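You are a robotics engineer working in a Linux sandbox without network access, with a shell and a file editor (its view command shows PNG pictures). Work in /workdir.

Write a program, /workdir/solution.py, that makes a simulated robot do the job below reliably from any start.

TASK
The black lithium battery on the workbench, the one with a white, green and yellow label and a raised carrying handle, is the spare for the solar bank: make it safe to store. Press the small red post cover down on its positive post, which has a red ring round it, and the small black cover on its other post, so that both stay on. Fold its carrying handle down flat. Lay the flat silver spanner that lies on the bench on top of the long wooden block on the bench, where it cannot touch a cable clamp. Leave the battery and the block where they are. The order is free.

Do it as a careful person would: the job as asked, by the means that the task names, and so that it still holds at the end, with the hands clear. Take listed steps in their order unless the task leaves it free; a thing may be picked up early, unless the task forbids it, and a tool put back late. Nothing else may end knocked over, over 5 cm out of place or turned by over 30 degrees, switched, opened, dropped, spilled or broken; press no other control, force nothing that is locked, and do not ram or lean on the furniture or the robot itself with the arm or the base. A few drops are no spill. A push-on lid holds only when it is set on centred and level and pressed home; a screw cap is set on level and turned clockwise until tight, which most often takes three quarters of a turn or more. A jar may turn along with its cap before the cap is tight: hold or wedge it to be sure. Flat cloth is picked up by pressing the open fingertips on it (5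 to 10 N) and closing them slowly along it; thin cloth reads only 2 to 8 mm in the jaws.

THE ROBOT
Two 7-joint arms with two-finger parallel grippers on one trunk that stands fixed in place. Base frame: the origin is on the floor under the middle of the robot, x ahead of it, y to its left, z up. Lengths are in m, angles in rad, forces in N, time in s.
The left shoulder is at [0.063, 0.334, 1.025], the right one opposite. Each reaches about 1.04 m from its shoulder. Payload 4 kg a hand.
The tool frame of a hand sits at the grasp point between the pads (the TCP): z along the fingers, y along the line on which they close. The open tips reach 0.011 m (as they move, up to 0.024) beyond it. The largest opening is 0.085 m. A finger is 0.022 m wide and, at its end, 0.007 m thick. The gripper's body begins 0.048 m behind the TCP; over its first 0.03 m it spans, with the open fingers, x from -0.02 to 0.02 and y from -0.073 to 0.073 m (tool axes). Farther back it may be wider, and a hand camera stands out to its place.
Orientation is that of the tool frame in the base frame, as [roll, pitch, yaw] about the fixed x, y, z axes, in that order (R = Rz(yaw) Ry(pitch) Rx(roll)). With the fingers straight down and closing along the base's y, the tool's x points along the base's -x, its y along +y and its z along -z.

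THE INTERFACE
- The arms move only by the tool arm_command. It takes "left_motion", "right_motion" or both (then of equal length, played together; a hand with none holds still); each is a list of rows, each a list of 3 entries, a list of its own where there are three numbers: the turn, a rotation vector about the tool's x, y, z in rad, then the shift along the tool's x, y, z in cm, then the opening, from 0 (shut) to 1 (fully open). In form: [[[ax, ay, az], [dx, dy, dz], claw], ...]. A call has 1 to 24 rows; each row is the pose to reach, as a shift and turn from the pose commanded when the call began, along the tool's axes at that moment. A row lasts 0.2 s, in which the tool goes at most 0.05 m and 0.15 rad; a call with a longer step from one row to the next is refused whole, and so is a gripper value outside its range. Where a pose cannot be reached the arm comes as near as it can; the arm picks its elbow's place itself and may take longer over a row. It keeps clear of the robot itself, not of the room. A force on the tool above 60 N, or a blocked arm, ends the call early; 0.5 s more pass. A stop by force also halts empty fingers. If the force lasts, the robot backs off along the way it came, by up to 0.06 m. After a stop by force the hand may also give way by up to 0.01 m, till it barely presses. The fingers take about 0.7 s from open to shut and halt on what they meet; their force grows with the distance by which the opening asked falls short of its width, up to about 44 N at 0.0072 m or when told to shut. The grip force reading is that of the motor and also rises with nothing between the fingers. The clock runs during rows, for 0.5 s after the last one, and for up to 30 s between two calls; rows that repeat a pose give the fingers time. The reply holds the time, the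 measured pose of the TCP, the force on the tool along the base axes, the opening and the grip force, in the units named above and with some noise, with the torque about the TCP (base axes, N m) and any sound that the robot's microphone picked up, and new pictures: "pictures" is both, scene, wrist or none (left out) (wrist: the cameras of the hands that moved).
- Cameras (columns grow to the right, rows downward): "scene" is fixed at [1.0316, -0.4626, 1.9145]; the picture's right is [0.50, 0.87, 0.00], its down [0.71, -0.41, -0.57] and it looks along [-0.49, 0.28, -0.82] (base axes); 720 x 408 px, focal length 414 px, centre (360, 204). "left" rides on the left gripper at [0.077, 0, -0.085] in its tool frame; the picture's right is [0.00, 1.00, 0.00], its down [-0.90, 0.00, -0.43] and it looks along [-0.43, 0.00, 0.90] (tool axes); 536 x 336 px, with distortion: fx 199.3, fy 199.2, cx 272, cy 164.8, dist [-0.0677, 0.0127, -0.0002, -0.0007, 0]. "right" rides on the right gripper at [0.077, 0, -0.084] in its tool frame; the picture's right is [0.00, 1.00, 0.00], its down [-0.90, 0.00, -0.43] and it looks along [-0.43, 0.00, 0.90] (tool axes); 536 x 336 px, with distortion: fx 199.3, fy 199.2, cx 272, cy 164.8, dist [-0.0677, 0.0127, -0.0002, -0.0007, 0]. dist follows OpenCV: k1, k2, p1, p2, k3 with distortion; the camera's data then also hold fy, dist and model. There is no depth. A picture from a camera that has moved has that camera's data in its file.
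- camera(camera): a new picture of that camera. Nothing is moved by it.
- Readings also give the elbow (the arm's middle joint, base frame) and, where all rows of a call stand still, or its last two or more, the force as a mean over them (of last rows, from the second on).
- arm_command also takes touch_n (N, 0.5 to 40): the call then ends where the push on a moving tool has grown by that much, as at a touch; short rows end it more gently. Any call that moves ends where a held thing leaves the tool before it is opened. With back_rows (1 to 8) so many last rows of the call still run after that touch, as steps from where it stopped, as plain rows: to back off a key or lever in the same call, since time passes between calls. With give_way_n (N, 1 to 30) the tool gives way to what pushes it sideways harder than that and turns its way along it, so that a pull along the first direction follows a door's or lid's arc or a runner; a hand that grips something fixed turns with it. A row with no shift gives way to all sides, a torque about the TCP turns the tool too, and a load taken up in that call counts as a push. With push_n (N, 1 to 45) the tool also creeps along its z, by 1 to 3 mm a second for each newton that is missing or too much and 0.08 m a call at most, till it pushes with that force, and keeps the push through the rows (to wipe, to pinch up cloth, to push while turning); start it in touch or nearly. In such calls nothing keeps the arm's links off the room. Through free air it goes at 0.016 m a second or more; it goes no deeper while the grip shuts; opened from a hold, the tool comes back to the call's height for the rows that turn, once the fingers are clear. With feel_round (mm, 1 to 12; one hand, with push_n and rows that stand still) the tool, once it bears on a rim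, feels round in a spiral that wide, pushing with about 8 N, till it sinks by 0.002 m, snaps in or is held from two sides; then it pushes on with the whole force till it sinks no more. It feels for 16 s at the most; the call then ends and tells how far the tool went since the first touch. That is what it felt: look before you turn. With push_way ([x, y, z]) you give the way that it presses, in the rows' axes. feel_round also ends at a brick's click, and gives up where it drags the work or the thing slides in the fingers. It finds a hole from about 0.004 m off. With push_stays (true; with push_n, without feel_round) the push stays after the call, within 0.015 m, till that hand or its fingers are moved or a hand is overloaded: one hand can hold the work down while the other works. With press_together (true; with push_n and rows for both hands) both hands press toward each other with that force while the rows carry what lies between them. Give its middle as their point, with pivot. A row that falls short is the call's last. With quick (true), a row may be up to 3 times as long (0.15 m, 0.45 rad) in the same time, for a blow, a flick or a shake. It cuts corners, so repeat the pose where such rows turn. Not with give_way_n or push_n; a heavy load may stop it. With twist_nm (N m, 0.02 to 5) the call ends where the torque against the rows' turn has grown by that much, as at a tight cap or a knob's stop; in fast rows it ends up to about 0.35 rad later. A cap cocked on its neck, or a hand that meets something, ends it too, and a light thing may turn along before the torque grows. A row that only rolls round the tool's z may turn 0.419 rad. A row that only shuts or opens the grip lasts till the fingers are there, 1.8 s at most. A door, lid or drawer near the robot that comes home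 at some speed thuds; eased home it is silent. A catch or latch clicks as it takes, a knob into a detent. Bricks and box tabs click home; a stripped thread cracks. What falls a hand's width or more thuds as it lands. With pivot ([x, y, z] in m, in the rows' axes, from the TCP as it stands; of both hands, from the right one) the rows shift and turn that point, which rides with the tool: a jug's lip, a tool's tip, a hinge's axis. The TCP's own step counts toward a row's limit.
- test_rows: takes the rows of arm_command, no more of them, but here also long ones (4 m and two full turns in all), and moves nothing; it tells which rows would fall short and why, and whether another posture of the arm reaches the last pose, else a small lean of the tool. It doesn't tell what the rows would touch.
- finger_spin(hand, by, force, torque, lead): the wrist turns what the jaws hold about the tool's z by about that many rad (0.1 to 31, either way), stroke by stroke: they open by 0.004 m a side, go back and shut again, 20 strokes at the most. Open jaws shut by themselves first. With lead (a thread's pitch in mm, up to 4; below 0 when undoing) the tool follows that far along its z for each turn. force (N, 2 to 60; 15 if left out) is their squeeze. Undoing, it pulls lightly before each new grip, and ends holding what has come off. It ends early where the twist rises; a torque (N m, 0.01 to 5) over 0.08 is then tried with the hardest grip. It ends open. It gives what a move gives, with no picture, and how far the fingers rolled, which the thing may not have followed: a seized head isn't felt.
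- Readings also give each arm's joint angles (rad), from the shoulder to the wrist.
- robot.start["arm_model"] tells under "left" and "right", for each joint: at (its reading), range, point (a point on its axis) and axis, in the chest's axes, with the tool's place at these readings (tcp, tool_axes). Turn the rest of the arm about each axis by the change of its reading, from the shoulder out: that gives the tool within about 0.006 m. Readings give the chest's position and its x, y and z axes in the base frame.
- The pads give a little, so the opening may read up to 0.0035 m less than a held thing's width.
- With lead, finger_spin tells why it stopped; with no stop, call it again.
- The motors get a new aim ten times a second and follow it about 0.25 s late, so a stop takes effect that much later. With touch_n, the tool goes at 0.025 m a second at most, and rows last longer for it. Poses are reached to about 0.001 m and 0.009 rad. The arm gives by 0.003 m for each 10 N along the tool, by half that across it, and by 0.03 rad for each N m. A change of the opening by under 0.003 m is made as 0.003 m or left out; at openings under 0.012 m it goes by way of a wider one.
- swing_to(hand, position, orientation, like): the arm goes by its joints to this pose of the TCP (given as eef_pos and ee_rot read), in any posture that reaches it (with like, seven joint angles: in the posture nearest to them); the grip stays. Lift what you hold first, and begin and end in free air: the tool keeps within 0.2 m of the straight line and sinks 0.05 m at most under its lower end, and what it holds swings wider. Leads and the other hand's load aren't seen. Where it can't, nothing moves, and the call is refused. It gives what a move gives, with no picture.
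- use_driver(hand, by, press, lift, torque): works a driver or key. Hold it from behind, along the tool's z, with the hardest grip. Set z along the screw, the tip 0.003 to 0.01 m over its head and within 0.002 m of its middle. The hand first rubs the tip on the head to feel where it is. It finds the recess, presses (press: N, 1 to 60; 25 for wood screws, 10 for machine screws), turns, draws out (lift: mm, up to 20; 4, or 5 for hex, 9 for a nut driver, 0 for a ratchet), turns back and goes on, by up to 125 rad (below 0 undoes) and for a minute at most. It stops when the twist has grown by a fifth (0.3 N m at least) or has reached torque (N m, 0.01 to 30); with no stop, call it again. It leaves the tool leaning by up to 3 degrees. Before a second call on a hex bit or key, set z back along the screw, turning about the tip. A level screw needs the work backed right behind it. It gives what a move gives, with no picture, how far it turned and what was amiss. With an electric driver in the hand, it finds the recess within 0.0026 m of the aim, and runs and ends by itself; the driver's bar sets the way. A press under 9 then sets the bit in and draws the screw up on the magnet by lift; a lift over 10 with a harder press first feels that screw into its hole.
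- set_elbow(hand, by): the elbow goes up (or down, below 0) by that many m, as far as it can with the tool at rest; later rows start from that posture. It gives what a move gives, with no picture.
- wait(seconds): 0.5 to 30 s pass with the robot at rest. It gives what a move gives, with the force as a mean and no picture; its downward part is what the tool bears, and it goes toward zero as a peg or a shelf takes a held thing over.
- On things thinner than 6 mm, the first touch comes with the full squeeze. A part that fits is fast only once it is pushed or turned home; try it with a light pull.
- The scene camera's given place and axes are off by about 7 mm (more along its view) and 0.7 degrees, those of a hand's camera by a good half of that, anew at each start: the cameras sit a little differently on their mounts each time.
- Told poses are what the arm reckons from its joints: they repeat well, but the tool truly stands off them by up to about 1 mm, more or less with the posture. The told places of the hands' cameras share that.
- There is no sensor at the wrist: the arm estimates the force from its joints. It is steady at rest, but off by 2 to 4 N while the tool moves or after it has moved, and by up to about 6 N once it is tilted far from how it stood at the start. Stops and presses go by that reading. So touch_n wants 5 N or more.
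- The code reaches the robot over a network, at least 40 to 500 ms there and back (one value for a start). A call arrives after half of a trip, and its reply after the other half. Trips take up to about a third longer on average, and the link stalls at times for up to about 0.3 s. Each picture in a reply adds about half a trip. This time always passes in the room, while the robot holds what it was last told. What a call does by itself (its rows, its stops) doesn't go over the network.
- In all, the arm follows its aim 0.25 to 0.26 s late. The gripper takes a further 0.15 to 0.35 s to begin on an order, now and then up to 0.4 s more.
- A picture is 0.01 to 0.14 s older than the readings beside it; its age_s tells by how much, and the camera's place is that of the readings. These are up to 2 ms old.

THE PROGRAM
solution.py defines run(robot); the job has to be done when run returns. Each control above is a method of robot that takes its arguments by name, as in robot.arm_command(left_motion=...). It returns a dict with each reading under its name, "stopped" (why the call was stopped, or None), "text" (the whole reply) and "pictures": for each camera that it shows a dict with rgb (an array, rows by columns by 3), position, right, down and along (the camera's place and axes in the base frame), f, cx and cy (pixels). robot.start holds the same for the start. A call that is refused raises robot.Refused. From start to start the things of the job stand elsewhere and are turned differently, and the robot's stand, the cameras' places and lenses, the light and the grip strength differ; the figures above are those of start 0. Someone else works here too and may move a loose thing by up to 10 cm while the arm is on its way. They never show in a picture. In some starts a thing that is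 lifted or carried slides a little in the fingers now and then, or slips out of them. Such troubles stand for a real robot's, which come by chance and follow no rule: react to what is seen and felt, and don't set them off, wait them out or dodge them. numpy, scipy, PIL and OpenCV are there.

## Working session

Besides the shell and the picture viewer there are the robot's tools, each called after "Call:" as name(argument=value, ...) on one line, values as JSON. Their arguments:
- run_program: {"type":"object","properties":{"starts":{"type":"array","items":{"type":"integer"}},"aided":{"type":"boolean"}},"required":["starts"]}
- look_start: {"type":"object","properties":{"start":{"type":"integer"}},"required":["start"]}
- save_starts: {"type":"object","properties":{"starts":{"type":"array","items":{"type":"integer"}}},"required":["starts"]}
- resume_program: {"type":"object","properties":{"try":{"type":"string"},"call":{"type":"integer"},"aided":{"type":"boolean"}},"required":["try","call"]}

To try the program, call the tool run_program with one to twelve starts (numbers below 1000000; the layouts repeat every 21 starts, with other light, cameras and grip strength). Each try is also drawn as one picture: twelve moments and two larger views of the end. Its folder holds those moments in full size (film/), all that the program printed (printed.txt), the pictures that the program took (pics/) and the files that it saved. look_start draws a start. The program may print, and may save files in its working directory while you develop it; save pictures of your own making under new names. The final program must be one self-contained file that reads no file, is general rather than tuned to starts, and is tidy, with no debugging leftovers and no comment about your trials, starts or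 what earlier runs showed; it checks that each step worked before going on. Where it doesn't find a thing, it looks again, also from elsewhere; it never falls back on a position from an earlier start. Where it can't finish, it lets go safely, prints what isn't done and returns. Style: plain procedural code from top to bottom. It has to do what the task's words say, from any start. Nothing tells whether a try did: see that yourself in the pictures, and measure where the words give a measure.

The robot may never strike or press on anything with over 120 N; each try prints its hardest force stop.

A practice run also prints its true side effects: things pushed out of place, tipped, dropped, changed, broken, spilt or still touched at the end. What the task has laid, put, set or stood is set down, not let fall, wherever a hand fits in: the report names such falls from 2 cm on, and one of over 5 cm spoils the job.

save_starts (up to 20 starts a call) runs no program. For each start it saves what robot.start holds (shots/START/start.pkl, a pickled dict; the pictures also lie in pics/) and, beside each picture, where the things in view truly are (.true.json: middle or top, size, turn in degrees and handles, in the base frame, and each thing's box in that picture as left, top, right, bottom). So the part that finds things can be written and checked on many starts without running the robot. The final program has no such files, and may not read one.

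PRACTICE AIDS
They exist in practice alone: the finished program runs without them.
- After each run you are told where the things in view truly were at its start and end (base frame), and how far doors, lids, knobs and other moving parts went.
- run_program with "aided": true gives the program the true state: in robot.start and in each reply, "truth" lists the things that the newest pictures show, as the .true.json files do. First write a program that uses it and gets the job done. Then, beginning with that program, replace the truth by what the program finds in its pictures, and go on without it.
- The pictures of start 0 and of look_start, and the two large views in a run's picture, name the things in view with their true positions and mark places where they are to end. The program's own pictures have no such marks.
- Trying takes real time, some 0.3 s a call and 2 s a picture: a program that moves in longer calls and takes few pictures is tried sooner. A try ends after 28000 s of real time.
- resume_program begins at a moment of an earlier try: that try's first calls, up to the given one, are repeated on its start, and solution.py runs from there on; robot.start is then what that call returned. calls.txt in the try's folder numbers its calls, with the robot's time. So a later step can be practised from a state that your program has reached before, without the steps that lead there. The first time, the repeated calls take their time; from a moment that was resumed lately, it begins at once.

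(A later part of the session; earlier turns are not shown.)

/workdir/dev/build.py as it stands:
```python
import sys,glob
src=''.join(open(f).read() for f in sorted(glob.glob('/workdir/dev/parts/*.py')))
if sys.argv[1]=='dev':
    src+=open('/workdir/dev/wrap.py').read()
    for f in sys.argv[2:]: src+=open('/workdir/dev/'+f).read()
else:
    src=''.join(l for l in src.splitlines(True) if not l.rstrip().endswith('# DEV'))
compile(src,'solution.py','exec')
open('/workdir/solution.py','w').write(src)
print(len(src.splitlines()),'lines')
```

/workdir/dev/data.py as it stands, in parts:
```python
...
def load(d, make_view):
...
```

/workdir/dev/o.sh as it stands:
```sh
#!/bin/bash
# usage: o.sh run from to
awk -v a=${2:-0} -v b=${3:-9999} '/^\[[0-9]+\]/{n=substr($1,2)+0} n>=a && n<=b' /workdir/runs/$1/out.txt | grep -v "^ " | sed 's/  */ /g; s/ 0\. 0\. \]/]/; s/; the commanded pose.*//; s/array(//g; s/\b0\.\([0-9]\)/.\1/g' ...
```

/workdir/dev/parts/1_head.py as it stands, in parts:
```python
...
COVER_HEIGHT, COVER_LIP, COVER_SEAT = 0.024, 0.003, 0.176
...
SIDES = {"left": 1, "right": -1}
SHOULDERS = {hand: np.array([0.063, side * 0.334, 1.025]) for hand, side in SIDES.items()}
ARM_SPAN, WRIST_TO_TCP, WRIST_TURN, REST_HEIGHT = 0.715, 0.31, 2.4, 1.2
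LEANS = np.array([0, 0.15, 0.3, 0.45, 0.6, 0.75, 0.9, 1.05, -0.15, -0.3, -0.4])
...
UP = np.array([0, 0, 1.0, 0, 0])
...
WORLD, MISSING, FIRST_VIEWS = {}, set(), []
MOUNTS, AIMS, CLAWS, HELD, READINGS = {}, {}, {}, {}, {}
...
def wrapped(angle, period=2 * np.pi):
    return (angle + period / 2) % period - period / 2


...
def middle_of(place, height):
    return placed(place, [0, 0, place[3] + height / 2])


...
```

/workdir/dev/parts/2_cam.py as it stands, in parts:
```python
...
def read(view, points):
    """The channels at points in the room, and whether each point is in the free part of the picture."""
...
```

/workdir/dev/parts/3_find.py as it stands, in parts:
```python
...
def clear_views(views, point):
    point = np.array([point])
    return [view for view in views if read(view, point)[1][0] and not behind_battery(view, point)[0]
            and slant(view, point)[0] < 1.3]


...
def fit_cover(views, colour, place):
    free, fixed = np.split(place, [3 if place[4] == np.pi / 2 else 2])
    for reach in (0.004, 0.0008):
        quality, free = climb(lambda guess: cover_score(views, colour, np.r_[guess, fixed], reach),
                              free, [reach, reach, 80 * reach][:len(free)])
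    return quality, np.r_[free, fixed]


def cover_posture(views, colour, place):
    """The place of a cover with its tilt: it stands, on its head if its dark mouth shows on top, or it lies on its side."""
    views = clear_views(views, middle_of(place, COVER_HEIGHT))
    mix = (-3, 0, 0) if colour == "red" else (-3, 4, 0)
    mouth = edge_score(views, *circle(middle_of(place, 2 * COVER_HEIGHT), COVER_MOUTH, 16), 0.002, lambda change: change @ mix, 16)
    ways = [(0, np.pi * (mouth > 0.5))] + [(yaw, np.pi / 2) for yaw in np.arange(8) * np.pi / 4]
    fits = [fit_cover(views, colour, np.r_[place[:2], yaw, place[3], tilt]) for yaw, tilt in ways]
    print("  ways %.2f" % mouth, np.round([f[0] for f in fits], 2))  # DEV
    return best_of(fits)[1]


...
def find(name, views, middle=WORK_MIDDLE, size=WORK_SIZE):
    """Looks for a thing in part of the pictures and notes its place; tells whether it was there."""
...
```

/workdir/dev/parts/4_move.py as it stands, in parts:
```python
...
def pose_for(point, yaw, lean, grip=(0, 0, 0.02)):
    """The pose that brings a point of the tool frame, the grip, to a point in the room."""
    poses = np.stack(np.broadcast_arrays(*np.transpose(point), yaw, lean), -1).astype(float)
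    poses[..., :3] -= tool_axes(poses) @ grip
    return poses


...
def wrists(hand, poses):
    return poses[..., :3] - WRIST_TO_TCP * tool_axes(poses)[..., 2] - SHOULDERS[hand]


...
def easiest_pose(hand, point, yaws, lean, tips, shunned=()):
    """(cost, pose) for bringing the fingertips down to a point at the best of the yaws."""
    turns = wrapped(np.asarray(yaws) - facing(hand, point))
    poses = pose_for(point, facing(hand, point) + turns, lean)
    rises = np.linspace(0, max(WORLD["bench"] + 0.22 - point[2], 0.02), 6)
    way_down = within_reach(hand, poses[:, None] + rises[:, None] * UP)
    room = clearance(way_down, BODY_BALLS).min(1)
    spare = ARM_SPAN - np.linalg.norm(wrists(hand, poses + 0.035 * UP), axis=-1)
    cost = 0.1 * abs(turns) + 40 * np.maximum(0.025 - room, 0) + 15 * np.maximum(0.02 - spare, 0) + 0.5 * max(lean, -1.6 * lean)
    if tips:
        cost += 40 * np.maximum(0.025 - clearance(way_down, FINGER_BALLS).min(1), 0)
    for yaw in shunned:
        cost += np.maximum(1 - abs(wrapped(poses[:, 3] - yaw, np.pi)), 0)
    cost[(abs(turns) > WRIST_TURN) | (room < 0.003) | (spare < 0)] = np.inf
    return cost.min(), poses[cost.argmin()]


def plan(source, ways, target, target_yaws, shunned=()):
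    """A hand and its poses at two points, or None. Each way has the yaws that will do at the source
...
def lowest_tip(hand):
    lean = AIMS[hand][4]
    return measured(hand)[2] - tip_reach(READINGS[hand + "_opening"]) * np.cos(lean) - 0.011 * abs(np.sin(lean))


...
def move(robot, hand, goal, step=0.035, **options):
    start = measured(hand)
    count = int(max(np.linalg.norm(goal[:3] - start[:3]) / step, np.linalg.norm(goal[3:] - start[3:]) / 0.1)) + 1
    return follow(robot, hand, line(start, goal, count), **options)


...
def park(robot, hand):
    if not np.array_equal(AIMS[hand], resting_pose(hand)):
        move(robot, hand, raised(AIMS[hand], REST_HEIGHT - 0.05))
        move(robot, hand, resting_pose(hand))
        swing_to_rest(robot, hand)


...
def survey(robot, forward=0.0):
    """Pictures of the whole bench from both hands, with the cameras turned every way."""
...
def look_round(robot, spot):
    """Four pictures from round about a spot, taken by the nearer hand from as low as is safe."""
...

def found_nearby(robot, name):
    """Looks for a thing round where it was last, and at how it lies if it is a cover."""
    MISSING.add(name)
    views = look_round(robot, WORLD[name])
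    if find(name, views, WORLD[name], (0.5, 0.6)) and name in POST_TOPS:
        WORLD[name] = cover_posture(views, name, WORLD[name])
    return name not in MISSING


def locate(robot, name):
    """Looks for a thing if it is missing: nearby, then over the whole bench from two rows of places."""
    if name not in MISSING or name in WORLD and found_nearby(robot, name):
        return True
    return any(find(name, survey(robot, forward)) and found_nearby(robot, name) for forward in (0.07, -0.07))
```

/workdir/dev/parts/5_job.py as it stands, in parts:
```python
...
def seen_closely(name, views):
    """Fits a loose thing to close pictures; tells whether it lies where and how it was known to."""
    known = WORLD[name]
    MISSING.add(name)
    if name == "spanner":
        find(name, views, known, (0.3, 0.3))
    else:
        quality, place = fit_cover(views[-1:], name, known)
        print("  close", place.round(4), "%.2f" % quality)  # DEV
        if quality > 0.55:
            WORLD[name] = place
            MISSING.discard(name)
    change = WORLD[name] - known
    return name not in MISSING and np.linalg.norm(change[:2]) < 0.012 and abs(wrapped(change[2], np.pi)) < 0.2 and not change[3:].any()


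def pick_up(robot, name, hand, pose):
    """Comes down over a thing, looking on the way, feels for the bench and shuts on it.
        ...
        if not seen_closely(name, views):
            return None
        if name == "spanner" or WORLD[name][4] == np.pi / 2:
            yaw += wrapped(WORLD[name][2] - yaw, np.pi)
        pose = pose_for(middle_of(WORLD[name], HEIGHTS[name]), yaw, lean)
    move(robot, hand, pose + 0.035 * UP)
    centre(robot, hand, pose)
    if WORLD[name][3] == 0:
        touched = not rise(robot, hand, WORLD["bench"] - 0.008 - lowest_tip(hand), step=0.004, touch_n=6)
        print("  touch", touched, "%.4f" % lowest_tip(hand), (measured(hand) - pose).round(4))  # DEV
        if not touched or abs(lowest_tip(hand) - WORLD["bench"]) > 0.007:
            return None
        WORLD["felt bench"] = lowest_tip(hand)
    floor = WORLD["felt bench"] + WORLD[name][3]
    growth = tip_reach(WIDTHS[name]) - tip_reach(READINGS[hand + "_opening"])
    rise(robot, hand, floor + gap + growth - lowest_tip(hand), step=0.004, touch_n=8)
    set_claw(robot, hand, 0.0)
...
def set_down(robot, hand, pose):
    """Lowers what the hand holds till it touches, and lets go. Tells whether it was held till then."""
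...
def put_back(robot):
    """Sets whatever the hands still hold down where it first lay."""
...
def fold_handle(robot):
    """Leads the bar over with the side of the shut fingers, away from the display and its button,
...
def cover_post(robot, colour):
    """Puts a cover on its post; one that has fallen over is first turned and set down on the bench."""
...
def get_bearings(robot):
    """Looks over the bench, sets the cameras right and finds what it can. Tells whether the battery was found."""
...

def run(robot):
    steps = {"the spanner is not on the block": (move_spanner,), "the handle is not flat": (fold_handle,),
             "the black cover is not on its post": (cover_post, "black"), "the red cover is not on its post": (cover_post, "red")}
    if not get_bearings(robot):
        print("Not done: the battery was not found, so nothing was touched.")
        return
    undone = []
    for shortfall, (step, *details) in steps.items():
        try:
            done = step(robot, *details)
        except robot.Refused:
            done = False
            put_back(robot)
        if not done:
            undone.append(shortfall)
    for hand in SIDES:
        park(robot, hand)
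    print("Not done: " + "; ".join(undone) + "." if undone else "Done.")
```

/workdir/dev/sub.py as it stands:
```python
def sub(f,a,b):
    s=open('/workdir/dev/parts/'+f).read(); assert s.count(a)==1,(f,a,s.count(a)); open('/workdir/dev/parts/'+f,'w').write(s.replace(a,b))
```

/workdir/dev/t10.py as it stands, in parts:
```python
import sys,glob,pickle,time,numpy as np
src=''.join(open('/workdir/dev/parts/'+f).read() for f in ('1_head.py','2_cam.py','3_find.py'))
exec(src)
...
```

```bash
cd /workdir && python3 - <<'E'
exec(open('/workdir/dev/sub.py').read())
sub('1_head.py','ARM_SPAN, WRIST_TO_TCP, WRIST_TURN, REST_HEIGHT = 0.715, 0.31, 2.4, 1.2','ARM_FOLDED, ARM_SPAN, WRIST_TO_TCP, WRIST_TURN, REST_HEIGHT = 0.27, 0.715, 0.31, 2.4, 1.2')
sub('4_move.py','''    spare = ARM_SPAN - np.linalg.norm(wrists(hand, poses + 0.035 * UP), axis=-1)
''','''    span = np.linalg.norm(wrists(hand, poses + 0.035 * UP), axis=-1)
    spare = np.minimum(ARM_SPAN - span, span - ARM_FOLDED)
''')
s=open('dev/parts/4_move.py').read()
s=s[:s.index('def found_nearby')]+'''def locate(robot, name):
    """Looks for a thing if it is missing: round where it was last, then over the whole bench from two rows of places."""
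    if name not in MISSING or name in WORLD and find(name, look_round(robot, WORLD[name]), WORLD[name], (0.5, 0.6)):
        return True
    return any(find(name, survey(robot, forward)) for forward in (0.07, -0.07))


'''
open('dev/parts/4_move.py','w').write(s)
sub('3_find.py','''    views = clear_views(views, middle_of(place, COVER_HEIGHT))
    mix = (-3''','''    mix = (-3''')
sub('5_job.py','''        quality, place = fit_cover(views[-1:], name, known)
''','''        place = cover_posture(views, name, known) if len(views) > 1 and known[3] == 0 else known
        quality, place = fit_cover(views[-1:], name, place)
''')
sub('5_job.py','''    change = WORLD[name] - known
    return name not in MISSING and np.linalg.norm(change[:2]) < 0.012 and abs(wrapped(change[2], np.pi)) < 0.2 and not change[3:].any()
''','''    change = WORLD[name] - known
    turn = wrapped(change[2], np.pi if name == "spanner" else 2 * np.pi)
    return name not in MISSING and np.linalg.norm(change[:2]) < 0.012 and abs(turn) < 0.2 and not change[3:].any()
''')
sub('5_job.py','WORLD["bench"] - 0.008 - lowest_tip(hand), step=0.004','WORLD["bench"] - 0.016 - lowest_tip(hand), step=0.004')
E
cat > dev/t31.py <<'E'
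exec(open("/workdir/dev/env.py").read())
P=print; buf=[]
def print(*a): buf.append(' '.join(map(str,a)))
for o in pickle.load(open('/tmp/sets3.pkl','rb')):
    WORLD.update(o['world']); MOUNTS.update(o['mounts']); buf.clear()
    p=fit_cover(o['V'][:1],o['col'],np.r_[np.array(o['t']['centre'][:2])+0.002,0,0,0])[1]
    w=cover_posture(o['V'],o['col'],p)
    q,w=fit_cover(o['V'][1:],o['col'],w)
    if o['t']['tilt'] or w[4] or float(buf[0].split()[1])>0.2 or q<0.8: P(o['run'],o['i'],o['col'],o['t']['tilt'],w[[2,4]].round(2),((w[:2]-o['t']['centre'][:2])*1e3).round(),'%.2f'%q,buf[0])
E
python3 dev/t31.py
```

```text
011_start23 124 black 0 [0. 0.] [1. 0.] 0.65   ways -0.58 [0.71 0.41 0.46 0.35 0.51 0.49 0.45 0.45 0.41]
011_start23 141 black 0 [0. 0.] [-0.  1.] 0.75   ways -0.49 [0.75 0.38 0.46 0.46 0.5  0.48 0.42 0.42 0.45]
011_start33 72 black 0 [2.2  1.57] [1. 4.] 0.64   ways -0.64 [0.74 0.64 0.6  0.77 0.64 0.74 0.77 0.7  0.6 ]
012_start24 68 black 91 [3.33 1.57] [1. 2.] 1.14   ways -0.23 [0.99 0.91 0.9  0.9  0.9  1.2  1.2  0.87 0.87]
012_start24 108 red 0 [0. 0.] [ 2. -1.] 0.77   ways -0.37 [0.87 0.76 0.56 0.56 0.72 0.72 0.56 0.55 0.76]
012_start24 143 red 91 [3.45 1.57] [2. 1.] 0.95   ways -0.06 [0.73 0.68 0.68 0.7  0.7  0.95 0.95 0.66 0.48]
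013_start22 103 red 91 [3.9  1.57] [-1.  0.] 0.79   ways -0.25 [0.68 0.61 0.61 0.73 0.73 0.85 0.85 0.68 0.68]
013_start22 119 red 91 [3.9  1.57] [-1.  0.] 0.87   ways 0.12 [0.7  0.73 0.73 0.77 0.77 0.89 0.89 0.71 0.71]
013_start22 140 red 91 [3.86 1.57] [-0.  0.] 0.94   ways -0.11 [0.73 0.7  0.7  0.7  0.7  0.89 0.89 0.65 0.65]
013_start22 177 red 91 [5.42 1.57] [-1.  0.] 0.99   ways -0.12 [0.86 0.85 0.85 0.79 0.79 0.86 0.86 0.99 0.99]
013_start22 212 red 91 [0.68 1.57] [-1.  0.] 0.94   ways -0.04 [0.71 0.95 0.95 0.7  0.7  0.74 0.74 0.71 0.71]
013_start22 228 red 91 [0.7  1.57] [-1.  0.] 0.94   ways -0.11 [0.85 0.96 0.96 0.86 0.86 0.8  0.8  0.88 0.88]
013_start22 266 red 91 [0.68 1.57] [-1.  0.] 0.94   ways -0.12 [0.87 0.98 0.98 0.87 0.87 0.79 0.79 0.86 0.86]
013_start22 301 red 91 [0.7  1.57] [-1.  0.] 0.91   ways -0.08 [0.84 0.97 0.97 0.87 0.87 0.79 0.79 0.87 0.87]
013_start22 336 red 91 [0.69 1.57] [-1.  0.] 0.90   ways -0.16 [0.87 0.96 0.96 0.83 0.83 0.77 0.77 0.83 0.83]
013_start22 375 red 91 [0.68 1.57] [-1. -1.] 0.89   ways -0.07 [0.84 0.97 0.97 0.84 0.84 0.81 0.81 0.91 0.91]
013_start24 70 black 91 [2.59 1.57] [-3.  2.] 1.01   ways -0.46 [0.78 0.77 0.82 0.68 1.02 1.02 0.85 0.85 0.78]
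013_start24 160 red 91 [3.34 1.57] [1. 0.] 1.00   ways 0.00 [0.83 0.7  0.7  0.71 0.94 0.94 0.94 0.7  0.7 ]
013_start24 168 red 91 [3.36 1.57] [-3. -1.] 1.22   ways -0.13 [0.95 0.93 0.93 0.98 0.98 1.2  1.2  0.97 0.97]
013_start27 73 black 91 [3.55 1.57] [-1. -0.] 0.95   ways -0.40 [0.74 0.89 0.89 0.74 0.74 0.97 0.97 0.85 0.85]
```

```bash
cd /workdir && cat > dev/exp2.py <<'E'


# EXPERIMENT: tip the covers over on purpose, then do the job
def _tip(robot, colour, yaws, targets):
    first = WORLD[colour + " at first"]
    for _ in range(3):
        locate(robot, colour)
        chosen = plan(middle_of(WORLD[colour], COVER_HEIGHT), [(yaws(), 1.2)], middle_of(first, COVER_HEIGHT), targets)
        if chosen is None: print("no plan"); return None
        hand, source, target = chosen
        grip = pick_up(robot, colour, hand, source)
        if grip is not None:
            set_down(robot, hand, pose_for(middle_of(first, COVER_HEIGHT), *target[3:], grip)); put_back(robot)
            return target[3]
def _run(robot):
    get_bearings(robot)
    rng = np.random.default_rng(int(WORLD["battery"][1] * 1e4) % 1000)
    fold_handle(robot)
    every = np.radians(np.arange(0, 360, 10))
    for k, colour in enumerate(rng.permutation(["black", "red"]).tolist()):
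        yaw = _tip(robot, colour, lambda: every, rng.uniform(-1.7, 1.7) + np.radians(np.arange(-40, 41, 10)))
        if k and yaw is not None:
            locate(robot, colour)
            WORLD[colour][[2, 4]] = yaw + np.pi, np.pi / 2
            _tip(robot, colour, lambda: [WORLD[colour][2] + np.pi], every)
        locate(robot, colour)
        print(colour, WORLD[colour].round(2), [(t["centre"], t["tilt"]) for t in READINGS["truth"] if colour + " post" in t["name"]])
        print(colour, cover_post(robot, colour))
    for hand in SIDES:
        park(robot, hand)
E
python3 dev/build.py dev exp2.py
```

```text
1209 lines
```

Call:
run_program(starts=[22,29,33,36], aided=true)

```text
start 22: the program ran to its end; ended at 530 s after 236 calls; force stops 0; side effects: none; picture: runs/014_start22/film.png
truly, at the start (base frame, m): lithium battery middle [0.592, 0.209, 0.917], turned 178.0 degrees; handle of battery zero four two one middle [0.604, 0.208, 1.056], turned to 90.0 degrees (shut 0.0, open 92.0); spanner middle [0.588, -0.203, 0.823], turned 6.0 degrees; long wood block middle [0.573, -0.419, 0.839], turned 7.0 degrees; gauge button of battery zero four two one middle [0.541, 0.175, 1.012], slid to -0.0 (shut 0.0, open 0.002)
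truly, at the end (base frame, m): lithium battery middle [0.592, 0.209, 0.917], turned 178.0 degrees; handle of battery zero four two one middle [0.644, 0.207, 1.016], turned to -0.0 degrees (shut 0.0, open 92.0); spanner middle [0.588, -0.203, 0.823], turned 6.0 degrees; long wood block middle [0.573, -0.419, 0.839], turned 7.0 degrees; black post cover middle [0.541, 0.34, 1.008], turned -140.0 degrees; gauge button of battery zero four two one middle [0.541, 0.175, 1.012], slid to -0.0 (shut 0.0, open 0.002)
truly, parts that move: handle of battery zero four two one turns from 0 (shut) to 92 (open) degrees: 90 at the start, -0 to 90 on the way, -0 at the end; gauge button of battery zero four two one slides from 0 (shut) to 2 (open) mm: -0 at the start, -0 to -0 on the way, -0 at the end; wing nut of the left red link clamp turns from 0 (shut) to 180 (open) degrees: 0 at the start, 0 to 0 on the way, 0 at the end; multimeter dial turns from -50 (shut) to 50 (open) degrees: 0 at the start, 0 to 0 on the way, 0 at the end; wing nut of the left black link clamp turns from 0 (shut) to 180 (open) degrees: 0 at the start, 0 to 0 on the way, 0 at the end; wing nut of the black inverter clamp turns from 0 (shut) to 180 (open) degrees: 0 at the start, 0 to 0 on the way, 0 at the end; middle bench drawer slides from 0 (shut) to 360 (open) mm: 0 at the start, 0 to 0 on the way, 0 at the end; wing nut of the right red link clamp turns from 0 (shut) to 180 (open) degrees: -0 at the start, -0 to -0 on the way, -0 at the end
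no plan
black [0.63 0.45 0.   0.   0.  ] [([0.63, 0.45, 0.832], 0)]
black True
red [ 0.64 -0.12  0.    0.    0.  ] [([0.636, -0.122, 0.832], 180)]
red True
calls 236 slips 0

start 29: the program ran to its end; ended at 534 s after 277 calls; force stops 0; side effects: none; picture: runs/014_start29/film.png
truly, at the start (base frame, m): lithium battery middle [0.507, 0.137, 0.917], turned -176.0 degrees; handle of battery zero four two one middle [0.519, 0.138, 1.056], turned to 90.0 degrees (shut 0.0, open 92.0); spanner middle [0.591, -0.311, 0.823], turned 108.0 degrees; long wood block middle [0.454, -0.507, 0.839], turned 67.0 degrees; gauge button of battery zero four two one middle [0.46, 0.097, 1.012], slid to -0.0 (shut 0.0, open 0.002); red post cover middle [0.54, -0.12, 0.832], turned -90.0 degrees
truly, at the end (base frame, m): lithium battery middle [0.507, 0.137, 0.917], turned -176.0 degrees; handle of battery zero four two one middle [0.559, 0.141, 1.016], turned to -0.0 degrees (shut 0.0, open 92.0); spanner middle [0.591, -0.311, 0.823], turned 108.0 degrees; long wood block middle [0.454, -0.507, 0.839], turned 67.0 degrees; black post cover middle [0.441, 0.261, 1.008], turned -124.0 degrees
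truly, parts that move: handle of battery zero four two one turns from 0 (shut) to 92 (open) degrees: 90 at the start, -0 to 90 on the way, -0 at the end; gauge button of battery zero four two one slides from 0 (shut) to 2 (open) mm: -0 at the start, -0 to -0 on the way, -0 at the end; multimeter dial turns from -50 (shut) to 50 (open) degrees: 0 at the start, 0 to 0 on the way, 0 at the end; wing nut of the left red link clamp turns from 0 (shut) to 180 (open) degrees: 0 at the start, 0 to 0 on the way, 0 at the end; wing nut of the left black link clamp turns from 0 (shut) to 180 (open) degrees: 0 at the start, 0 to 0 on the way, 0 at the end; wing nut of the black inverter clamp turns from 0 (shut) to 180 (open) degrees: 0 at the start, 0 to 0 on the way, 0 at the end; wing nut of the right red link clamp turns from 0 (shut) to 180 (open) degrees: -0 at the start, -0 to -0 on the way, -0 at the end; wing nut of the right black link clamp turns from 0 (shut) to 180 (open) degrees: -0 at the start, -0 to -0 on the way, -0 at the end
red [ 0.54 -0.12  0.    0.    0.  ] [([0.537, -0.122, 0.832], 91)]
red True
black [0.42 0.5  0.   0.   0.  ] [([0.418, 0.501, 0.832], 91)]
black True
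calls 277 slips 0

start 33: the program ran to its end; ended at 512 s after 243 calls; force stops 0; side effects: none; picture: runs/014_start33/film.png
truly, at the start (base frame, m): lithium battery middle [0.364, 0.03, 0.917], turned -180.0 degrees; handle of battery zero four two one middle [0.376, 0.03, 1.056], turned to 90.0 degrees (shut 0.0, open 92.0); spanner middle [0.502, -0.529, 0.823], turned -111.0 degrees; long wood block middle [0.344, -0.653, 0.839], turned -60.0 degrees; gauge button of battery zero four two one middle [0.314, -0.006, 1.012], slid to -0.0 (shut 0.0, open 0.002); red post cover middle [0.44, -0.32, 0.832], turned -90.0 degrees
truly, at the end (base frame, m): lithium battery middle [0.364, 0.03, 0.917], turned -180.0 degrees; handle of battery zero four two one middle [0.416, 0.03, 1.016], turned to -0.0 degrees (shut 0.0, open 92.0); spanner middle [0.502, -0.529, 0.823], turned -111.0 degrees; long wood block middle [0.344, -0.653, 0.839], turned -60.0 degrees; black inverter clamp middle [0.59, -0.429, 0.827], turned -90.0 degrees; wing nut of the black inverter clamp middle [0.573, -0.4, 0.827], turned to 0.0 degrees (shut 0.0, open 180.0)
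truly, parts that move: handle of battery zero four two one turns from 0 (shut) to 92 (open) degrees: 90 at the start, -0 to 90 on the way, -0 at the end; gauge button of battery zero four two one slides from 0 (shut) to 2 (open) mm: -0 at the start, -0 to -0 on the way, -0 at the end; wing nut of the black inverter clamp turns from 0 (shut) to 180 (open) degrees: 0 at the start, 0 to 0 on the way, 0 at the end; multimeter dial turns from -50 (shut) to 50 (open) degrees: 0 at the start, 0 to 0 on the way, 0 at the end; wing nut of the left red link clamp turns from 0 (shut) to 180 (open) degrees: 0 at the start, 0 to 0 on the way, 0 at the end; wing nut of the left black link clamp turns from 0 (shut) to 180 (open) degrees: 0 at the start, 0 to 0 on the way, 0 at the end; wing nut of the right red link clamp turns from 0 (shut) to 180 (open) degrees: -0 at the start, -0 to -0 on the way, -0 at the end; wing nut of the right black link clamp turns from 0 (shut) to 180 (open) degrees: -0 at the start, -0 to -0 on the way, -0 at the end
red [ 0.44 -0.32  0.    0.    0.  ] [([0.438, -0.318, 0.832], 91)]
red True
no plan
black [0.43 0.25 1.94 0.   1.57] [([0.427, 0.252, 0.832], 91)]
black True
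calls 243 slips 0

start 36: the program ran to its end; ended at 549 s after 294 calls; force stops 0; side effects: none; picture: runs/014_start36/film.png
truly, at the start (base frame, m): lithium battery middle [0.56, 0.1, 0.917], turned 180.0 degrees; handle of battery zero four two one middle [0.572, 0.1, 1.056], turned to 90.0 degrees (shut 0.0, open 92.0); spanner middle [0.521, -0.278, 0.823], turned -87.0 degrees; long wood block middle [0.618, -0.543, 0.839], turned 9.0 degrees; gauge button of battery zero four two one middle [0.51, 0.064, 1.012], slid to -0.0 (shut 0.0, open 0.002)
truly, at the end (base frame, m): lithium battery middle [0.56, 0.1, 0.917], turned 180.0 degrees; handle of battery zero four two one middle [0.612, 0.1, 1.016], turned to -0.0 degrees (shut 0.0, open 92.0); spanner middle [0.521, -0.278, 0.823], turned -87.0 degrees; long wood block middle [0.618, -0.543, 0.839], turned 9.0 degrees; black post cover middle [0.504, 0.229, 1.008], turned -63.0 degrees
truly, parts that move: handle of battery zero four two one turns from 0 (shut) to 92 (open) degrees: 90 at the start, -0 to 90 on the way, -0 at the end; gauge button of battery zero four two one slides from 0 (shut) to 2 (open) mm: -0 at the start, -0 to -0 on the way, -0 at the end; wing nut of the left red link clamp turns from 0 (shut) to 180 (open) degrees: 0 at the start, 0 to 0 on the way, 0 at the end; multimeter dial turns from -50 (shut) to 50 (open) degrees: 0 at the start, 0 to 0 on the way, 0 at the end; wing nut of the left black link clamp turns from 0 (shut) to 180 (open) degrees: 0 at the start, 0 to 0 on the way, 0 at the end; wing nut of the black inverter clamp turns from 0 (shut) to 180 (open) degrees: 0 at the start, 0 to 0 on the way, 0 at the end; wing nut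 of the right red link clamp turns from 0 (shut) to 180 (open) degrees: -0 at the start, -0 to -0 on the way, -0 at the end; middle bench drawer slides from 0 (shut) to 360 (open) mm: 0 at the start, 0 to 0 on the way, 0 at the end
black [0.58 0.4  0.   0.   0.  ] [([0.576, 0.398, 0.832], 91)]
black True
red [ 0.58 -0.17  0.    0.    0.  ] [([0.583, -0.169, 0.832], 180)]
red True
calls 294 slips 0
```

```bash
cd /workdir && python3 - <<'E'
s=open('/workdir/dev/parts/5_job.py').read()
s=s[:s.index('def run(robot):')]+'''def worked(robot, step, *details):
    try:
        return step(robot, *details)
    except robot.Refused:
        put_back(robot)
        return False


def run(robot):
    if not worked(robot, get_bearings):
        print("Not done: the battery was not found, so nothing was touched.")
        return
    spanner = worked(robot, move_spanner)
    handle = worked(robot, fold_handle)
    black = worked(robot, cover_post, "black")
    red = worked(robot, cover_post, "red")
    spanner = spanner and worked(robot, spanner_on_block) or worked(robot, move_spanner)
    for hand in SIDES:
        park(robot, hand)
    for hand in SIDES:
        move(robot, hand, np.r_[robot.start[hand + "_eef_pos"], 0, 0.3])
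    checks = {"the spanner is not on the block": spanner, "the handle is not flat": handle,
              "the black cover is not on its post": black, "the red cover is not on its post": red}
    undone = [shortfall for shortfall, done in checks.items() if not done]
    print("Not done: " + "; ".join(undone) + "." if undone else "Done.")
'''
open('/workdir/dev/parts/5_job.py','w').write(s)
E
python3 dev/build.py dev
```

```text
1186 lines
```

Call:
run_program(starts=[42,43,44,45,46,47,48])

```text
start 42: the program ran to its end; ended at 498 s after 208 calls; force stops 0; side effects: none; picture: runs/015_start42/film.png
truly, at the start (base frame, m): lithium battery middle [0.575, 0.011, 0.917], turned 4.0 degrees; handle of battery zero four two one middle [0.563, 0.01, 1.056], turned to 90.0 degrees (shut 0.0, open 92.0); spanner middle [0.567, -0.303, 0.823], turned 174.0 degrees; long wood block middle [0.571, -0.58, 0.839], turned 96.0 degrees; gauge button of battery zero four two one middle [0.622, 0.051, 1.012], slid to -0.0 (shut 0.0, open 0.002)
truly, at the end (base frame, m): lithium battery middle [0.575, 0.011, 0.917], turned 4.0 degrees; handle of battery zero four two one middle [0.523, 0.007, 1.016], turned to -0.0 degrees (shut 0.0, open 92.0); spanner middle [0.57, -0.579, 0.861], turned 96.0 degrees; long wood block middle [0.571, -0.58, 0.839], turned 96.0 degrees; red post cover middle [0.621, 0.144, 1.008], turned -101.0 degrees; gauge button of battery zero four two one middle [0.622, 0.051, 1.012], slid to -0.0 (shut 0.0, open 0.002); black post cover middle [0.641, -0.113, 1.008], turned -169.0 degrees
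truly, parts that move: handle of battery zero four two one turns from 0 (shut) to 92 (open) degrees: 90 at the start, -0 to 90 on the way, -0 at the end; gauge button of battery zero four two one slides from 0 (shut) to 2 (open) mm: -0 at the start, -0 to -0 on the way, -0 at the end; wing nut of the left red link clamp turns from 0 (shut) to 180 (open) degrees: 0 at the start, 0 to 0 on the way, 0 at the end; multimeter dial turns from -50 (shut) to 50 (open) degrees: 0 at the start, 0 to 0 on the way, 0 at the end; wing nut of the left black link clamp turns from 0 (shut) to 180 (open) degrees: 0 at the start, 0 to 0 on the way, 0 at the end; wing nut of the black inverter clamp turns from 0 (shut) to 180 (open) degrees: 0 at the start, 0 to 0 on the way, 0 at the end; wing nut of the right red link clamp turns from 0 (shut) to 180 (open) degrees: -0 at the start, -0 to -0 on the way, -0 at the end; right bench drawer slides from 0 (shut) to 360 (open) mm: 0 at the start, 0 to 0 on the way, 0 at the end
Done.
calls 208 slips 0

start 43: the program ran to its end; ended at 286 s after 142 calls; force stops 0; side effects: none; picture: runs/015_start43/film.png
truly, at the start (base frame, m): lithium battery middle [0.592, 0.209, 0.917], turned 178.0 degrees; handle of battery zero four two one middle [0.604, 0.208, 1.056], turned to 90.0 degrees (shut 0.0, open 92.0); spanner middle [0.588, -0.203, 0.823], turned 6.0 degrees; long wood block middle [0.573, -0.419, 0.839], turned 7.0 degrees; gauge button of battery zero four two one middle [0.541, 0.175, 1.012], slid to -0.0 (shut 0.0, open 0.002)
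truly, at the end (base frame, m): lithium battery middle [0.592, 0.209, 0.917], turned 178.0 degrees; handle of battery zero four two one middle [0.644, 0.207, 1.016], turned to -0.0 degrees (shut 0.0, open 92.0); spanner middle [0.573, -0.417, 0.861], turned 8.0 degrees; long wood block middle [0.573, -0.419, 0.839], turned 7.0 degrees; gauge button of battery zero four two one middle [0.541, 0.175, 1.012], slid to -0.0 (shut 0.0, open 0.002); red post cover middle [0.531, 0.082, 1.008], turned -72.0 degrees; black post cover middle [0.541, 0.34, 1.008], turned -140.0 degrees
truly, parts that move: handle of battery zero four two one turns from 0 (shut) to 92 (open) degrees: 90 at the start, -0 to 90 on the way, -0 at the end; gauge button of battery zero four two one slides from 0 (shut) to 2 (open) mm: -0 at the start, -0 to -0 on the way, -0 at the end; wing nut of the left red link clamp turns from 0 (shut) to 180 (open) degrees: 0 at the start, 0 to 0 on the way, 0 at the end; multimeter dial turns from -50 (shut) to 50 (open) degrees: 0 at the start, 0 to 0 on the way, 0 at the end; wing nut of the left black link clamp turns from 0 (shut) to 180 (open) degrees: 0 at the start, 0 to 0 on the way, 0 at the end; wing nut of the black inverter clamp turns from 0 (shut) to 180 (open) degrees: 0 at the start, 0 to 0 on the way, 0 at the end; wing nut of the right red link clamp turns from 0 (shut) to 180 (open) degrees: -0 at the start, -0 to -0 on the way, -0 at the end; right bench drawer slides from 0 (shut) to 360 (open) mm: 0 at the start, 0 to 0 on the way, 0 at the end
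Done.
calls 142 slips 0

start 44: the program ran to its end; ended at 355 s after 169 calls; force stops 0; side effects: none; picture: runs/015_start44/film.png
truly, at the start (base frame, m): lithium battery middle [0.56, 0.15, 0.917], turned 180.0 degrees; handle of battery zero four two one middle [0.572, 0.15, 1.056], turned to 90.0 degrees (shut 0.0, open 92.0); spanner middle [0.481, -0.121, 0.823], turned -87.0 degrees; long wood block middle [0.624, -0.332, 0.839], turned -87.0 degrees; gauge button of battery zero four two one middle [0.51, 0.114, 1.012], slid to -0.0 (shut 0.0, open 0.002)
truly, at the end (base frame, m): lithium battery middle [0.56, 0.15, 0.917], turned 180.0 degrees; handle of battery zero four two one middle [0.612, 0.15, 1.016], turned to -0.0 degrees (shut 0.0, open 92.0); spanner middle [0.623, -0.332, 0.861], turned 93.0 degrees; long wood block middle [0.624, -0.332, 0.839], turned -87.0 degrees; red post cover middle [0.504, 0.021, 1.008], turned -72.0 degrees; gauge button of battery zero four two one middle [0.51, 0.114, 1.012], slid to -0.0 (shut 0.0, open 0.002); black post cover middle [0.504, 0.279, 1.008], turned -111.0 degrees
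truly, parts that move: handle of battery zero four two one turns from 0 (shut) to 92 (open) degrees: 90 at the start, -0 to 90 on the way, -0 at the end; gauge button of battery zero four two one slides from 0 (shut) to 2 (open) mm: -0 at the start, -0 to -0 on the way, -0 at the end; wing nut of the left red link clamp turns from 0 (shut) to 180 (open) degrees: 0 at the start, 0 to 0 on the way, 0 at the end; multimeter dial turns from -50 (shut) to 50 (open) degrees: 0 at the start, 0 to 0 on the way, 0 at the end; wing nut of the left black link clamp turns from 0 (shut) to 180 (open) degrees: 0 at the start, 0 to 0 on the way, 0 at the end; wing nut of the black inverter clamp turns from 0 (shut) to 180 (open) degrees: 0 at the start, 0 to 0 on the way, 0 at the end; wing nut of the right red link clamp turns from 0 (shut) to 180 (open) degrees: -0 at the start, -0 to -0 on the way, -0 at the end; right bench drawer slides from 0 (shut) to 360 (open) mm: 0 at the start, 0 to 0 on the way, 0 at the end
Done.
calls 169 slips 1

start 45: the program ran to its end; ended at 295 s after 139 calls; force stops 0; side effects: none; picture: runs/015_start45/film.png
truly, at the start (base frame, m): lithium battery middle [0.56, 0.15, 0.917], turned 180.0 degrees; handle of battery zero four two one middle [0.572, 0.15, 1.056], turned to 90.0 degrees (shut 0.0, open 92.0); spanner middle [0.475, -0.198, 0.823], turned 97.0 degrees; long wood block middle [0.575, -0.482, 0.839], turned 117.0 degrees; gauge button of battery zero four two one middle [0.51, 0.114, 1.012], slid to -0.0 (shut 0.0, open 0.002)
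truly, at the end (base frame, m): lithium battery middle [0.56, 0.15, 0.917], turned 180.0 degrees; handle of battery zero four two one middle [0.612, 0.15, 1.016], turned to -0.0 degrees (shut 0.0, open 92.0); spanner middle [0.575, -0.483, 0.861], turned -64.0 degrees; long wood block middle [0.575, -0.482, 0.839], turned 117.0 degrees; gauge button of battery zero four two one middle [0.51, 0.114, 1.012], slid to -0.0 (shut 0.0, open 0.002); black post cover middle [0.504, 0.279, 1.008], turned -112.0 degrees; red post cover middle [0.504, 0.021, 1.008], turned -74.0 degrees
truly, parts that move: handle of battery zero four two one turns from 0 (shut) to 92 (open) degrees: 90 at the start, -0 to 90 on the way, -0 at the end; gauge button of battery zero four two one slides from 0 (shut) to 2 (open) mm: -0 at the start, -0 to -0 on the way, -0 at the end; wing nut of the left red link clamp turns from 0 (shut) to 180 (open) degrees: 0 at the start, 0 to 0 on the way, 0 at the end; multimeter dial turns from -50 (shut) to 50 (open) degrees: 0 at the start, 0 to 0 on the way, 0 at the end; wing nut of the left black link clamp turns from 0 (shut) to 180 (open) degrees: 0 at the start, 0 to 0 on the way, 0 at the end; wing nut of the black inverter clamp turns from 0 (shut) to 180 (open) degrees: 0 at the start, 0 to 0 on the way, 0 at the end; wing nut of the right red link clamp turns from 0 (shut) to 180 (open) degrees: -0 at the start, -0 to -0 on the way, -0 at the end; right bench drawer slides from 0 (shut) to 360 (open) mm: 0 at the start, 0 to 0 on the way, 0 at the end
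Done.
calls 139 slips 0

start 46: the program ran to its end; ended at 294 s after 142 calls; force stops 0; side effects: none; picture: runs/015_start46/film.png
truly, at the start (base frame, m): lithium battery middle [0.56, 0.15, 0.917], turned 180.0 degrees; handle of battery zero four two one middle [0.572, 0.15, 1.056], turned to 90.0 degrees (shut 0.0, open 92.0); spanner middle [0.524, -0.14, 0.823], turned -75.0 degrees; long wood block middle [0.589, -0.529, 0.839], turned 104.0 degrees; gauge button of battery zero four two one middle [0.51, 0.114, 1.012], slid to -0.0 (shut 0.0, open 0.002)
truly, at the end (base frame, m): lithium battery middle [0.56, 0.15, 0.917], turned 180.0 degrees; handle of battery zero four two one middle [0.612, 0.15, 1.016], turned to -0.0 degrees (shut 0.0, open 92.0); spanner middle [0.588, -0.527, 0.861], turned -76.0 degrees; long wood block middle [0.589, -0.529, 0.839], turned 104.0 degrees; gauge button of battery zero four two one middle [0.51, 0.114, 1.012], slid to -0.0 (shut 0.0, open 0.002); red post cover middle [0.504, 0.021, 1.008], turned -71.0 degrees; black post cover middle [0.504, 0.279, 1.008], turned -120.0 degrees
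truly, parts that move: handle of battery zero four two one turns from 0 (shut) to 92 (open) degrees: 90 at the start, -0 to 90 on the way, -0 at the end; gauge button of battery zero four two one slides from 0 (shut) to 2 (open) mm: -0 at the start, -0 to -0 on the way, -0 at the end; wing nut of the left red link clamp turns from 0 (shut) to 180 (open) degrees: 0 at the start, 0 to 0 on the way, 0 at the end; multimeter dial turns from -50 (shut) to 50 (open) degrees: 0 at the start, 0 to 0 on the way, 0 at the end; wing nut of the left black link clamp turns from 0 (shut) to 180 (open) degrees: 0 at the start, 0 to 0 on the way, 0 at the end; wing nut of the black inverter clamp turns from 0 (shut) to 180 (open) degrees: 0 at the start, 0 to 0 on the way, 0 at the end; wing nut of the right red link clamp turns from 0 (shut) to 180 (open) degrees: -0 at the start, -0 to -0 on the way, -0 at the end; wing nut of the right black link clamp turns from 0 (shut) to 180 (open) degrees: -0 at the start, -0 to -0 on the way, -0 at the end
Done.
calls 142 slips 0

start 47: the program ran to its end; ended at 308 s after 140 calls; force stops 0; side effects: none; picture: runs/015_start47/film.png
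truly, at the start (base frame, m): lithium battery middle [0.61, 0.15, 0.917], turned 180.0 degrees; handle of battery zero four two one middle [0.622, 0.15, 1.056], turned to 90.0 degrees (shut 0.0, open 92.0); spanner middle [0.553, -0.19, 0.823], turned 161.0 degrees; long wood block middle [0.632, -0.538, 0.839], turned -44.0 degrees; gauge button of battery zero four two one middle [0.56, 0.114, 1.012], slid to -0.0 (shut 0.0, open 0.002)
truly, at the end (base frame, m): lithium battery middle [0.61, 0.15, 0.917], turned 180.0 degrees; handle of battery zero four two one middle [0.662, 0.15, 1.016], turned to -0.0 degrees (shut 0.0, open 92.0); spanner middle [0.631, -0.537, 0.861], turned 136.0 degrees; long wood block middle [0.632, -0.538, 0.839], turned -44.0 degrees; red post cover middle [0.554, 0.021, 1.008], turned -74.0 degrees; gauge button of battery zero four two one middle [0.56, 0.114, 1.012], slid to -0.0 (shut 0.0, open 0.002); black post cover middle [0.554, 0.279, 1.008], turned -110.0 degrees
truly, parts that move: handle of battery zero four two one turns from 0 (shut) to 92 (open) degrees: 90 at the start, -0 to 90 on the way, -0 at the end; gauge button of battery zero four two one slides from 0 (shut) to 2 (open) mm: -0 at the start, -0 to -0 on the way, -0 at the end; wing nut of the left red link clamp turns from 0 (shut) to 180 (open) degrees: 0 at the start, 0 to 0 on the way, 0 at the end; multimeter dial turns from -50 (shut) to 50 (open) degrees: 0 at the start, 0 to 0 on the way, 0 at the end; wing nut of the left black link clamp turns from 0 (shut) to 180 (open) degrees: 0 at the start, 0 to 0 on the way, 0 at the end; wing nut of the black inverter clamp turns from 0 (shut) to 180 (open) degrees: 0 at the start, 0 to 0 on the way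, 0 at the end; wing nut of the right red link clamp turns from 0 (shut) to 180 (open) degrees: -0 at the start, -0 to -0 on the way, -0 at the end; right bench drawer slides from 0 (shut) to 360 (open) mm: 0 at the start, 0 to 0 on the way, 0 at the end
Done.
calls 140 slips 0

start 48: the program ran to its end; ended at 2536 s after 1416 calls; force stops 0; side effects: none; picture: runs/015_start48/film.png
truly, at the start (base frame, m): lithium battery middle [0.57, 0.022, 0.917], turned 174.0 degrees; handle of battery zero four two one middle [0.582, 0.021, 1.056], turned to 90.0 degrees (shut 0.0, open 92.0); spanner middle [0.573, -0.319, 0.823], turned -4.0 degrees; long wood block middle [0.613, -0.619, 0.839], turned 10.0 degrees; gauge button of battery zero four two one middle [0.517, -0.009, 1.012], slid to -0.0 (shut 0.0, open 0.002)
truly, at the end (base frame, m): lithium battery middle [0.57, 0.022, 0.917], turned 174.0 degrees; handle of battery zero four two one middle [0.622, 0.017, 1.016], turned to -0.0 degrees (shut 0.0, open 92.0); spanner middle [0.614, -0.618, 0.861], turned 10.0 degrees; long wood block middle [0.613, -0.619, 0.839], turned 10.0 degrees; black post cover middle [0.527, 0.156, 1.008], turned -110.0 degrees; red post cover middle [0.502, -0.101, 1.008], turned -36.0 degrees; gauge button of battery zero four two one middle [0.517, -0.009, 1.012], slid to -0.0 (shut 0.0, open 0.002)
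truly, parts that move: handle of battery zero four two one turns from 0 (shut) to 92 (open) degrees: 90 at the start, -0 to 90 on the way, -0 at the end; gauge button of battery zero four two one slides from 0 (shut) to 2 (open) mm: -0 at the start, -0 to -0 on the way, -0 at the end; wing nut of the left red link clamp turns from 0 (shut) to 180 (open) degrees: 0 at the start, 0 to 0 on the way, 0 at the end; multimeter dial turns from -50 (shut) to 50 (open) degrees: 0 at the start, 0 to 0 on the way, 0 at the end; wing nut of the left black link clamp turns from 0 (shut) to 180 (open) degrees: 0 at the start, 0 to 0 on the way, 0 at the end; wing nut of the black inverter clamp turns from 0 (shut) to 180 (open) degrees: 0 at the start, 0 to 0 on the way, 0 at the end; wing nut of the right red link clamp turns from 0 (shut) to 180 (open) degrees: -0 at the start, -0 to -0 on the way, -0 at the end; right bench drawer slides from 0 (shut) to 360 (open) mm: 0 at the start, 0 to 0 on the way, 0 at the end
Not done: the spanner is not on the block.
calls 1416 slips 1
```

```bash
cd /workdir; dev/o.sh 015_start48 0 175 | grep -v "battery close" | awk '{printf "%s | ", $0} NR%2==0{print ""}' | cut -c1-220 | head -30; grep ends runs/015_start48/out.txt | cut -c1-70 | head -8; echo; dev/o.sh 015_start42 0 400 | grep -v "battery close\|spanner\|cover \|ways" | awk '{printf "%s | ", $0} NR%2==0{print ""}' | cut -c1-220 | head -40
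```

```text
[27] bench .8224 | [27] battery [.5697 .0212 3.0448] .87 .43 | 
[27] block [ .6137 -.6184 .1808] [.71 .55 .58] | [27] spanner 0 [ .576 -.32 6.2088] [.83 .89 .65 .66 .67 .67] | 
[27] spanner .016 [ .7812 -.4195 1.4778] [.43 .43 .38 .45 .64 .63] | [27] spanner .038 [ .5807 -.6251 3.2818] [.5 .5 .5 .51 .37 .32] | 
[27] cover black [.6304 .3496 0.] [1. .34 .26] | [27] cover black [ .493 -.6308 0. .038 0. ] [-.13 -.1 -.14] | 
[27] cover black [ .5048 -.0745 0. .19 0. ] [.15 .2 .21] | [27] cover red [ .6412 -.2206 0.] [1.09 .3 .31] | 
[27] cover red [ .5859 -.5443 0. .038 0. ] [-.08 -.02 -.08] | [27] cover red [.6629 .1183 0. .19 0. ] [.04 .06 .05] | 
[27] plan -.24 ['right', [ .58, -.32, .85, -.07, 0. ]), [ .61, -.62, .88, .18, 0. ])] | [31] spanner 0 [ .5747 -.3197 -.0728] [.83 .91 .91 .61 .83 .91] | 
[31] spanner .016 [ .7028 -.464 2.6891] [.09 .08 .02 .02 .02 .01] | [31] spanner .038 [ .4278 -.3448 -.0159] [.01 .01 .02 .03 .05 .03] | 
[33] spanner 0 [ .5744 -.3196 6.2106] [.83 .92 .92 .61 .83 .92] | [33] spanner .016 [ .699 -.4654 2.5901] [.09 .07 .02 .01 .02 .03] | 
[33] spanner .038 [ .4273 -.3418 -.0503] [.01 .01 .02 .02 .05 .03] | [35] touch True .8206 [-0. -.0001 -.0019] | 
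[37] grip [.0001 0. .0218] | [41] set down True True [ .0001 .0002 -.0003] | 
[53] block [ .6206 -.6559 .2188] [.43 .51 .47] | [61] block [ .6207 -.6559 .2168] [.51 .43 .47] | 
[89] block [ .6142 -.6182 .1808] [.64 .44 .46] | [97] spanner 0 [ .7903 -.4005 1.5257] [.65 .63 .52 .54 .53 .53] | 
[97] spanner .016 [ .6133 -.6197 .1333] [.69 .66 .63 .62 .69 .66] | [97] spanner .038 [ .6132 -.6197 .1887] [.94 .86 .94 .61 .95 .86] | 
[97] plan -1.40 ['right', [ .61, -.62, .88, .19, 0. ]), [ .61, -.62, .88, .18, 0. ])] | [101] spanner 0 [ .6113 -.6198 .1932] [.8 .68 .8 .76 .8 .68] | 
[101] spanner .016 [ .6131 -.6196 .1941] [.84 .79 .84 .79 .84 .79] | [101] spanner .038 [ .6131 -.6197 .1889] [.93 .85 .56 .6 .93 .85] | 
[103] spanner 0 [ .61 -.62 .1914] [.78 .66 .65 .73 .78 .73] | [103] spanner .016 [ .6116 -.6198 .1889] [.83 .78 .83 .78 .83 .78] | 
[103] spanner .038 [ .6133 -.6197 .1884] [.93 .85 .93 .61 .93 .85] | [109] grip [ .0001 -0. .0214] | 
[113] set down True True [ .0005 -.0005 .0001] | [125] block [ .6206 -.656 .2129] [.43 .5 .47] | 
[133] block [ .6209 -.6561 .2135] [.51 .42 .47] | [161] block [ .6142 -.6184 .1855] [.65 .42 .46] | 
[169] spanner 0 [ .7905 -.397 1.5286] [.65 .62 .52 .54 .52 .52] | [169] spanner .016 [ .6151 -.6196 .1264] [.69 .66 .64 .63 .69 .64] | 
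[169] spanner .038 [ .6151 -.6196 .1795] [.94 .86 .94 .61 .94 .86] | [169] plan -1.40 ['right', [ .62, -.62, .88, .18, 0. ]), [ .61, -.62, .88, .19, 0. ])] | 
[173] spanner 0 [ .6132 -.6194 .187 ] [.8 .68 .8 .76 .8 .68] | [173] spanner .016 [ .6153 -.6192 .1851] [.84 .79 .84 .79 .84 .79] | 
[173] spanner .038 [ .615 -.6195 .1809] [.94 .85 .94 .6 .94 .85] | [175] spanner 0 [ .6123 -.6195 .1834] [.78 .66 .66 .73 .78 .66] | 
[175] spanner .016 [ .6139 -.6194 .1858] [.83 .78 .83 .78 .83 .78] | [175] spanner .038 [ .6148 -.6194 .1808] [.94 .85 .94 .85 .94 .85] | 

[27] bench .8189 | [27] battery [.5755 .0113 .0804] .77 .46 | 
[27] block [ .5697 -.5788 1.6762] [.67 .53 .38] | [27] plan -.28 ['right', [ .57, -.3 , .84, -.1 , 0. ]), [ .57, -.58, .88, -1.47, 0. ])] | 
[35] touch True .8200 [-.0005 -.0002 .001] | [37] grip [ .0003 -0. .0219] | 
[41] set down True True [-0. .0003 .0011] | [53] block [ .5703 -.5797 1.6804] [.48 .58 .46] | 
[53] ends .038 [[-.08, .001], [.081, -.001]] | [53] plan -.54 ['left', [.58, .01, 1.08, .08, .15]), [.51, .01, 1.05, .08, .15])] | 
[64] handle excess -.0001 [-.4, .7, .6] | [65] plan -.64 ['left', [ .62, .35, .85, -0. , .45]), [ .63, -.11, 1.03, -.7 , .45])] | 
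[70] close [.6306 .3506 0.] .93 | [72] close [.6308 .3505 0.] .98 | 
[74] touch True .8202 [-.0001 -.0005 -.0055] | [76] grip [-.0003 0. .0197] | 
[83] set down True True [ .0009 -.0005 .001] | [96] battery [4.3540e-01 8.0000e-04 3.1458e+00] .75 .22 | 
[121] battery [.5755 .0113 .079 ] .82 .47 | [132] plan -.64 ['left', [ .62, .35, .85, -0. , .45]), [ .63, -.11, 1.03, -.7 , .45])] | 
[136] close [.6302 .3524 0.] .97 | [138] close [.6308 .3523 0.] .99 | 
[141] touch True .8202 [ .0005 -.0005 -.0055] | [143] grip [-.0006 0. .0198] | 
[147] post [0. .1] .43 | [150] first touch [-.0001 -.0002 .001] [-.1, -2.0, 3.2] | 
[151] pressed [ 0. -.0003 .0007] [-2.1, -.5, 13.1] | [158] TEXT heard: snap | 
[158] top -.0008 [-2.6, 1.2, 19.0] | [159] plan -.70 ['right', [ .63, -.23, .85, .87, .45]), [.62, .14, 1.03, .7 , .45])] | 
[167] close [ .6394 -.22 0.] 1.08 | [169] close [ .6395 -.2197 0.] .87 | 
[173] touch True .8201 [ .0001 -.0003 -.0056] | [175] grip [0. 0. .0203] | 
[179] post [ .1 -.1] .32 | [182] first touch [-.0005 .0002 .0168] [-1.2, .1, 3.4] | 
[183] STOP stopped in row 4 (right hand): it sank and bears again, or is held from two sides | [183] TEXT the right tool went since the first touch: [-.0003, -.0017, .0] | 
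[183] felt [-.0001 -.0021 .0009] [-.9, .6, 1.3] | [184] pressed [ .0002 -.0015 .0002] [-3.5, -1.5, 11.9] | 
[191] TEXT heard: snap | [191] top -.0009 [-2.2, -.4, 19.8] | 
[203] block [ .5704 -.5798 1.6807] [.48 .59 .46] | [203] ends .038 [[-.08, .001], [.081, -.0]] | 
[208] Done. | 
```

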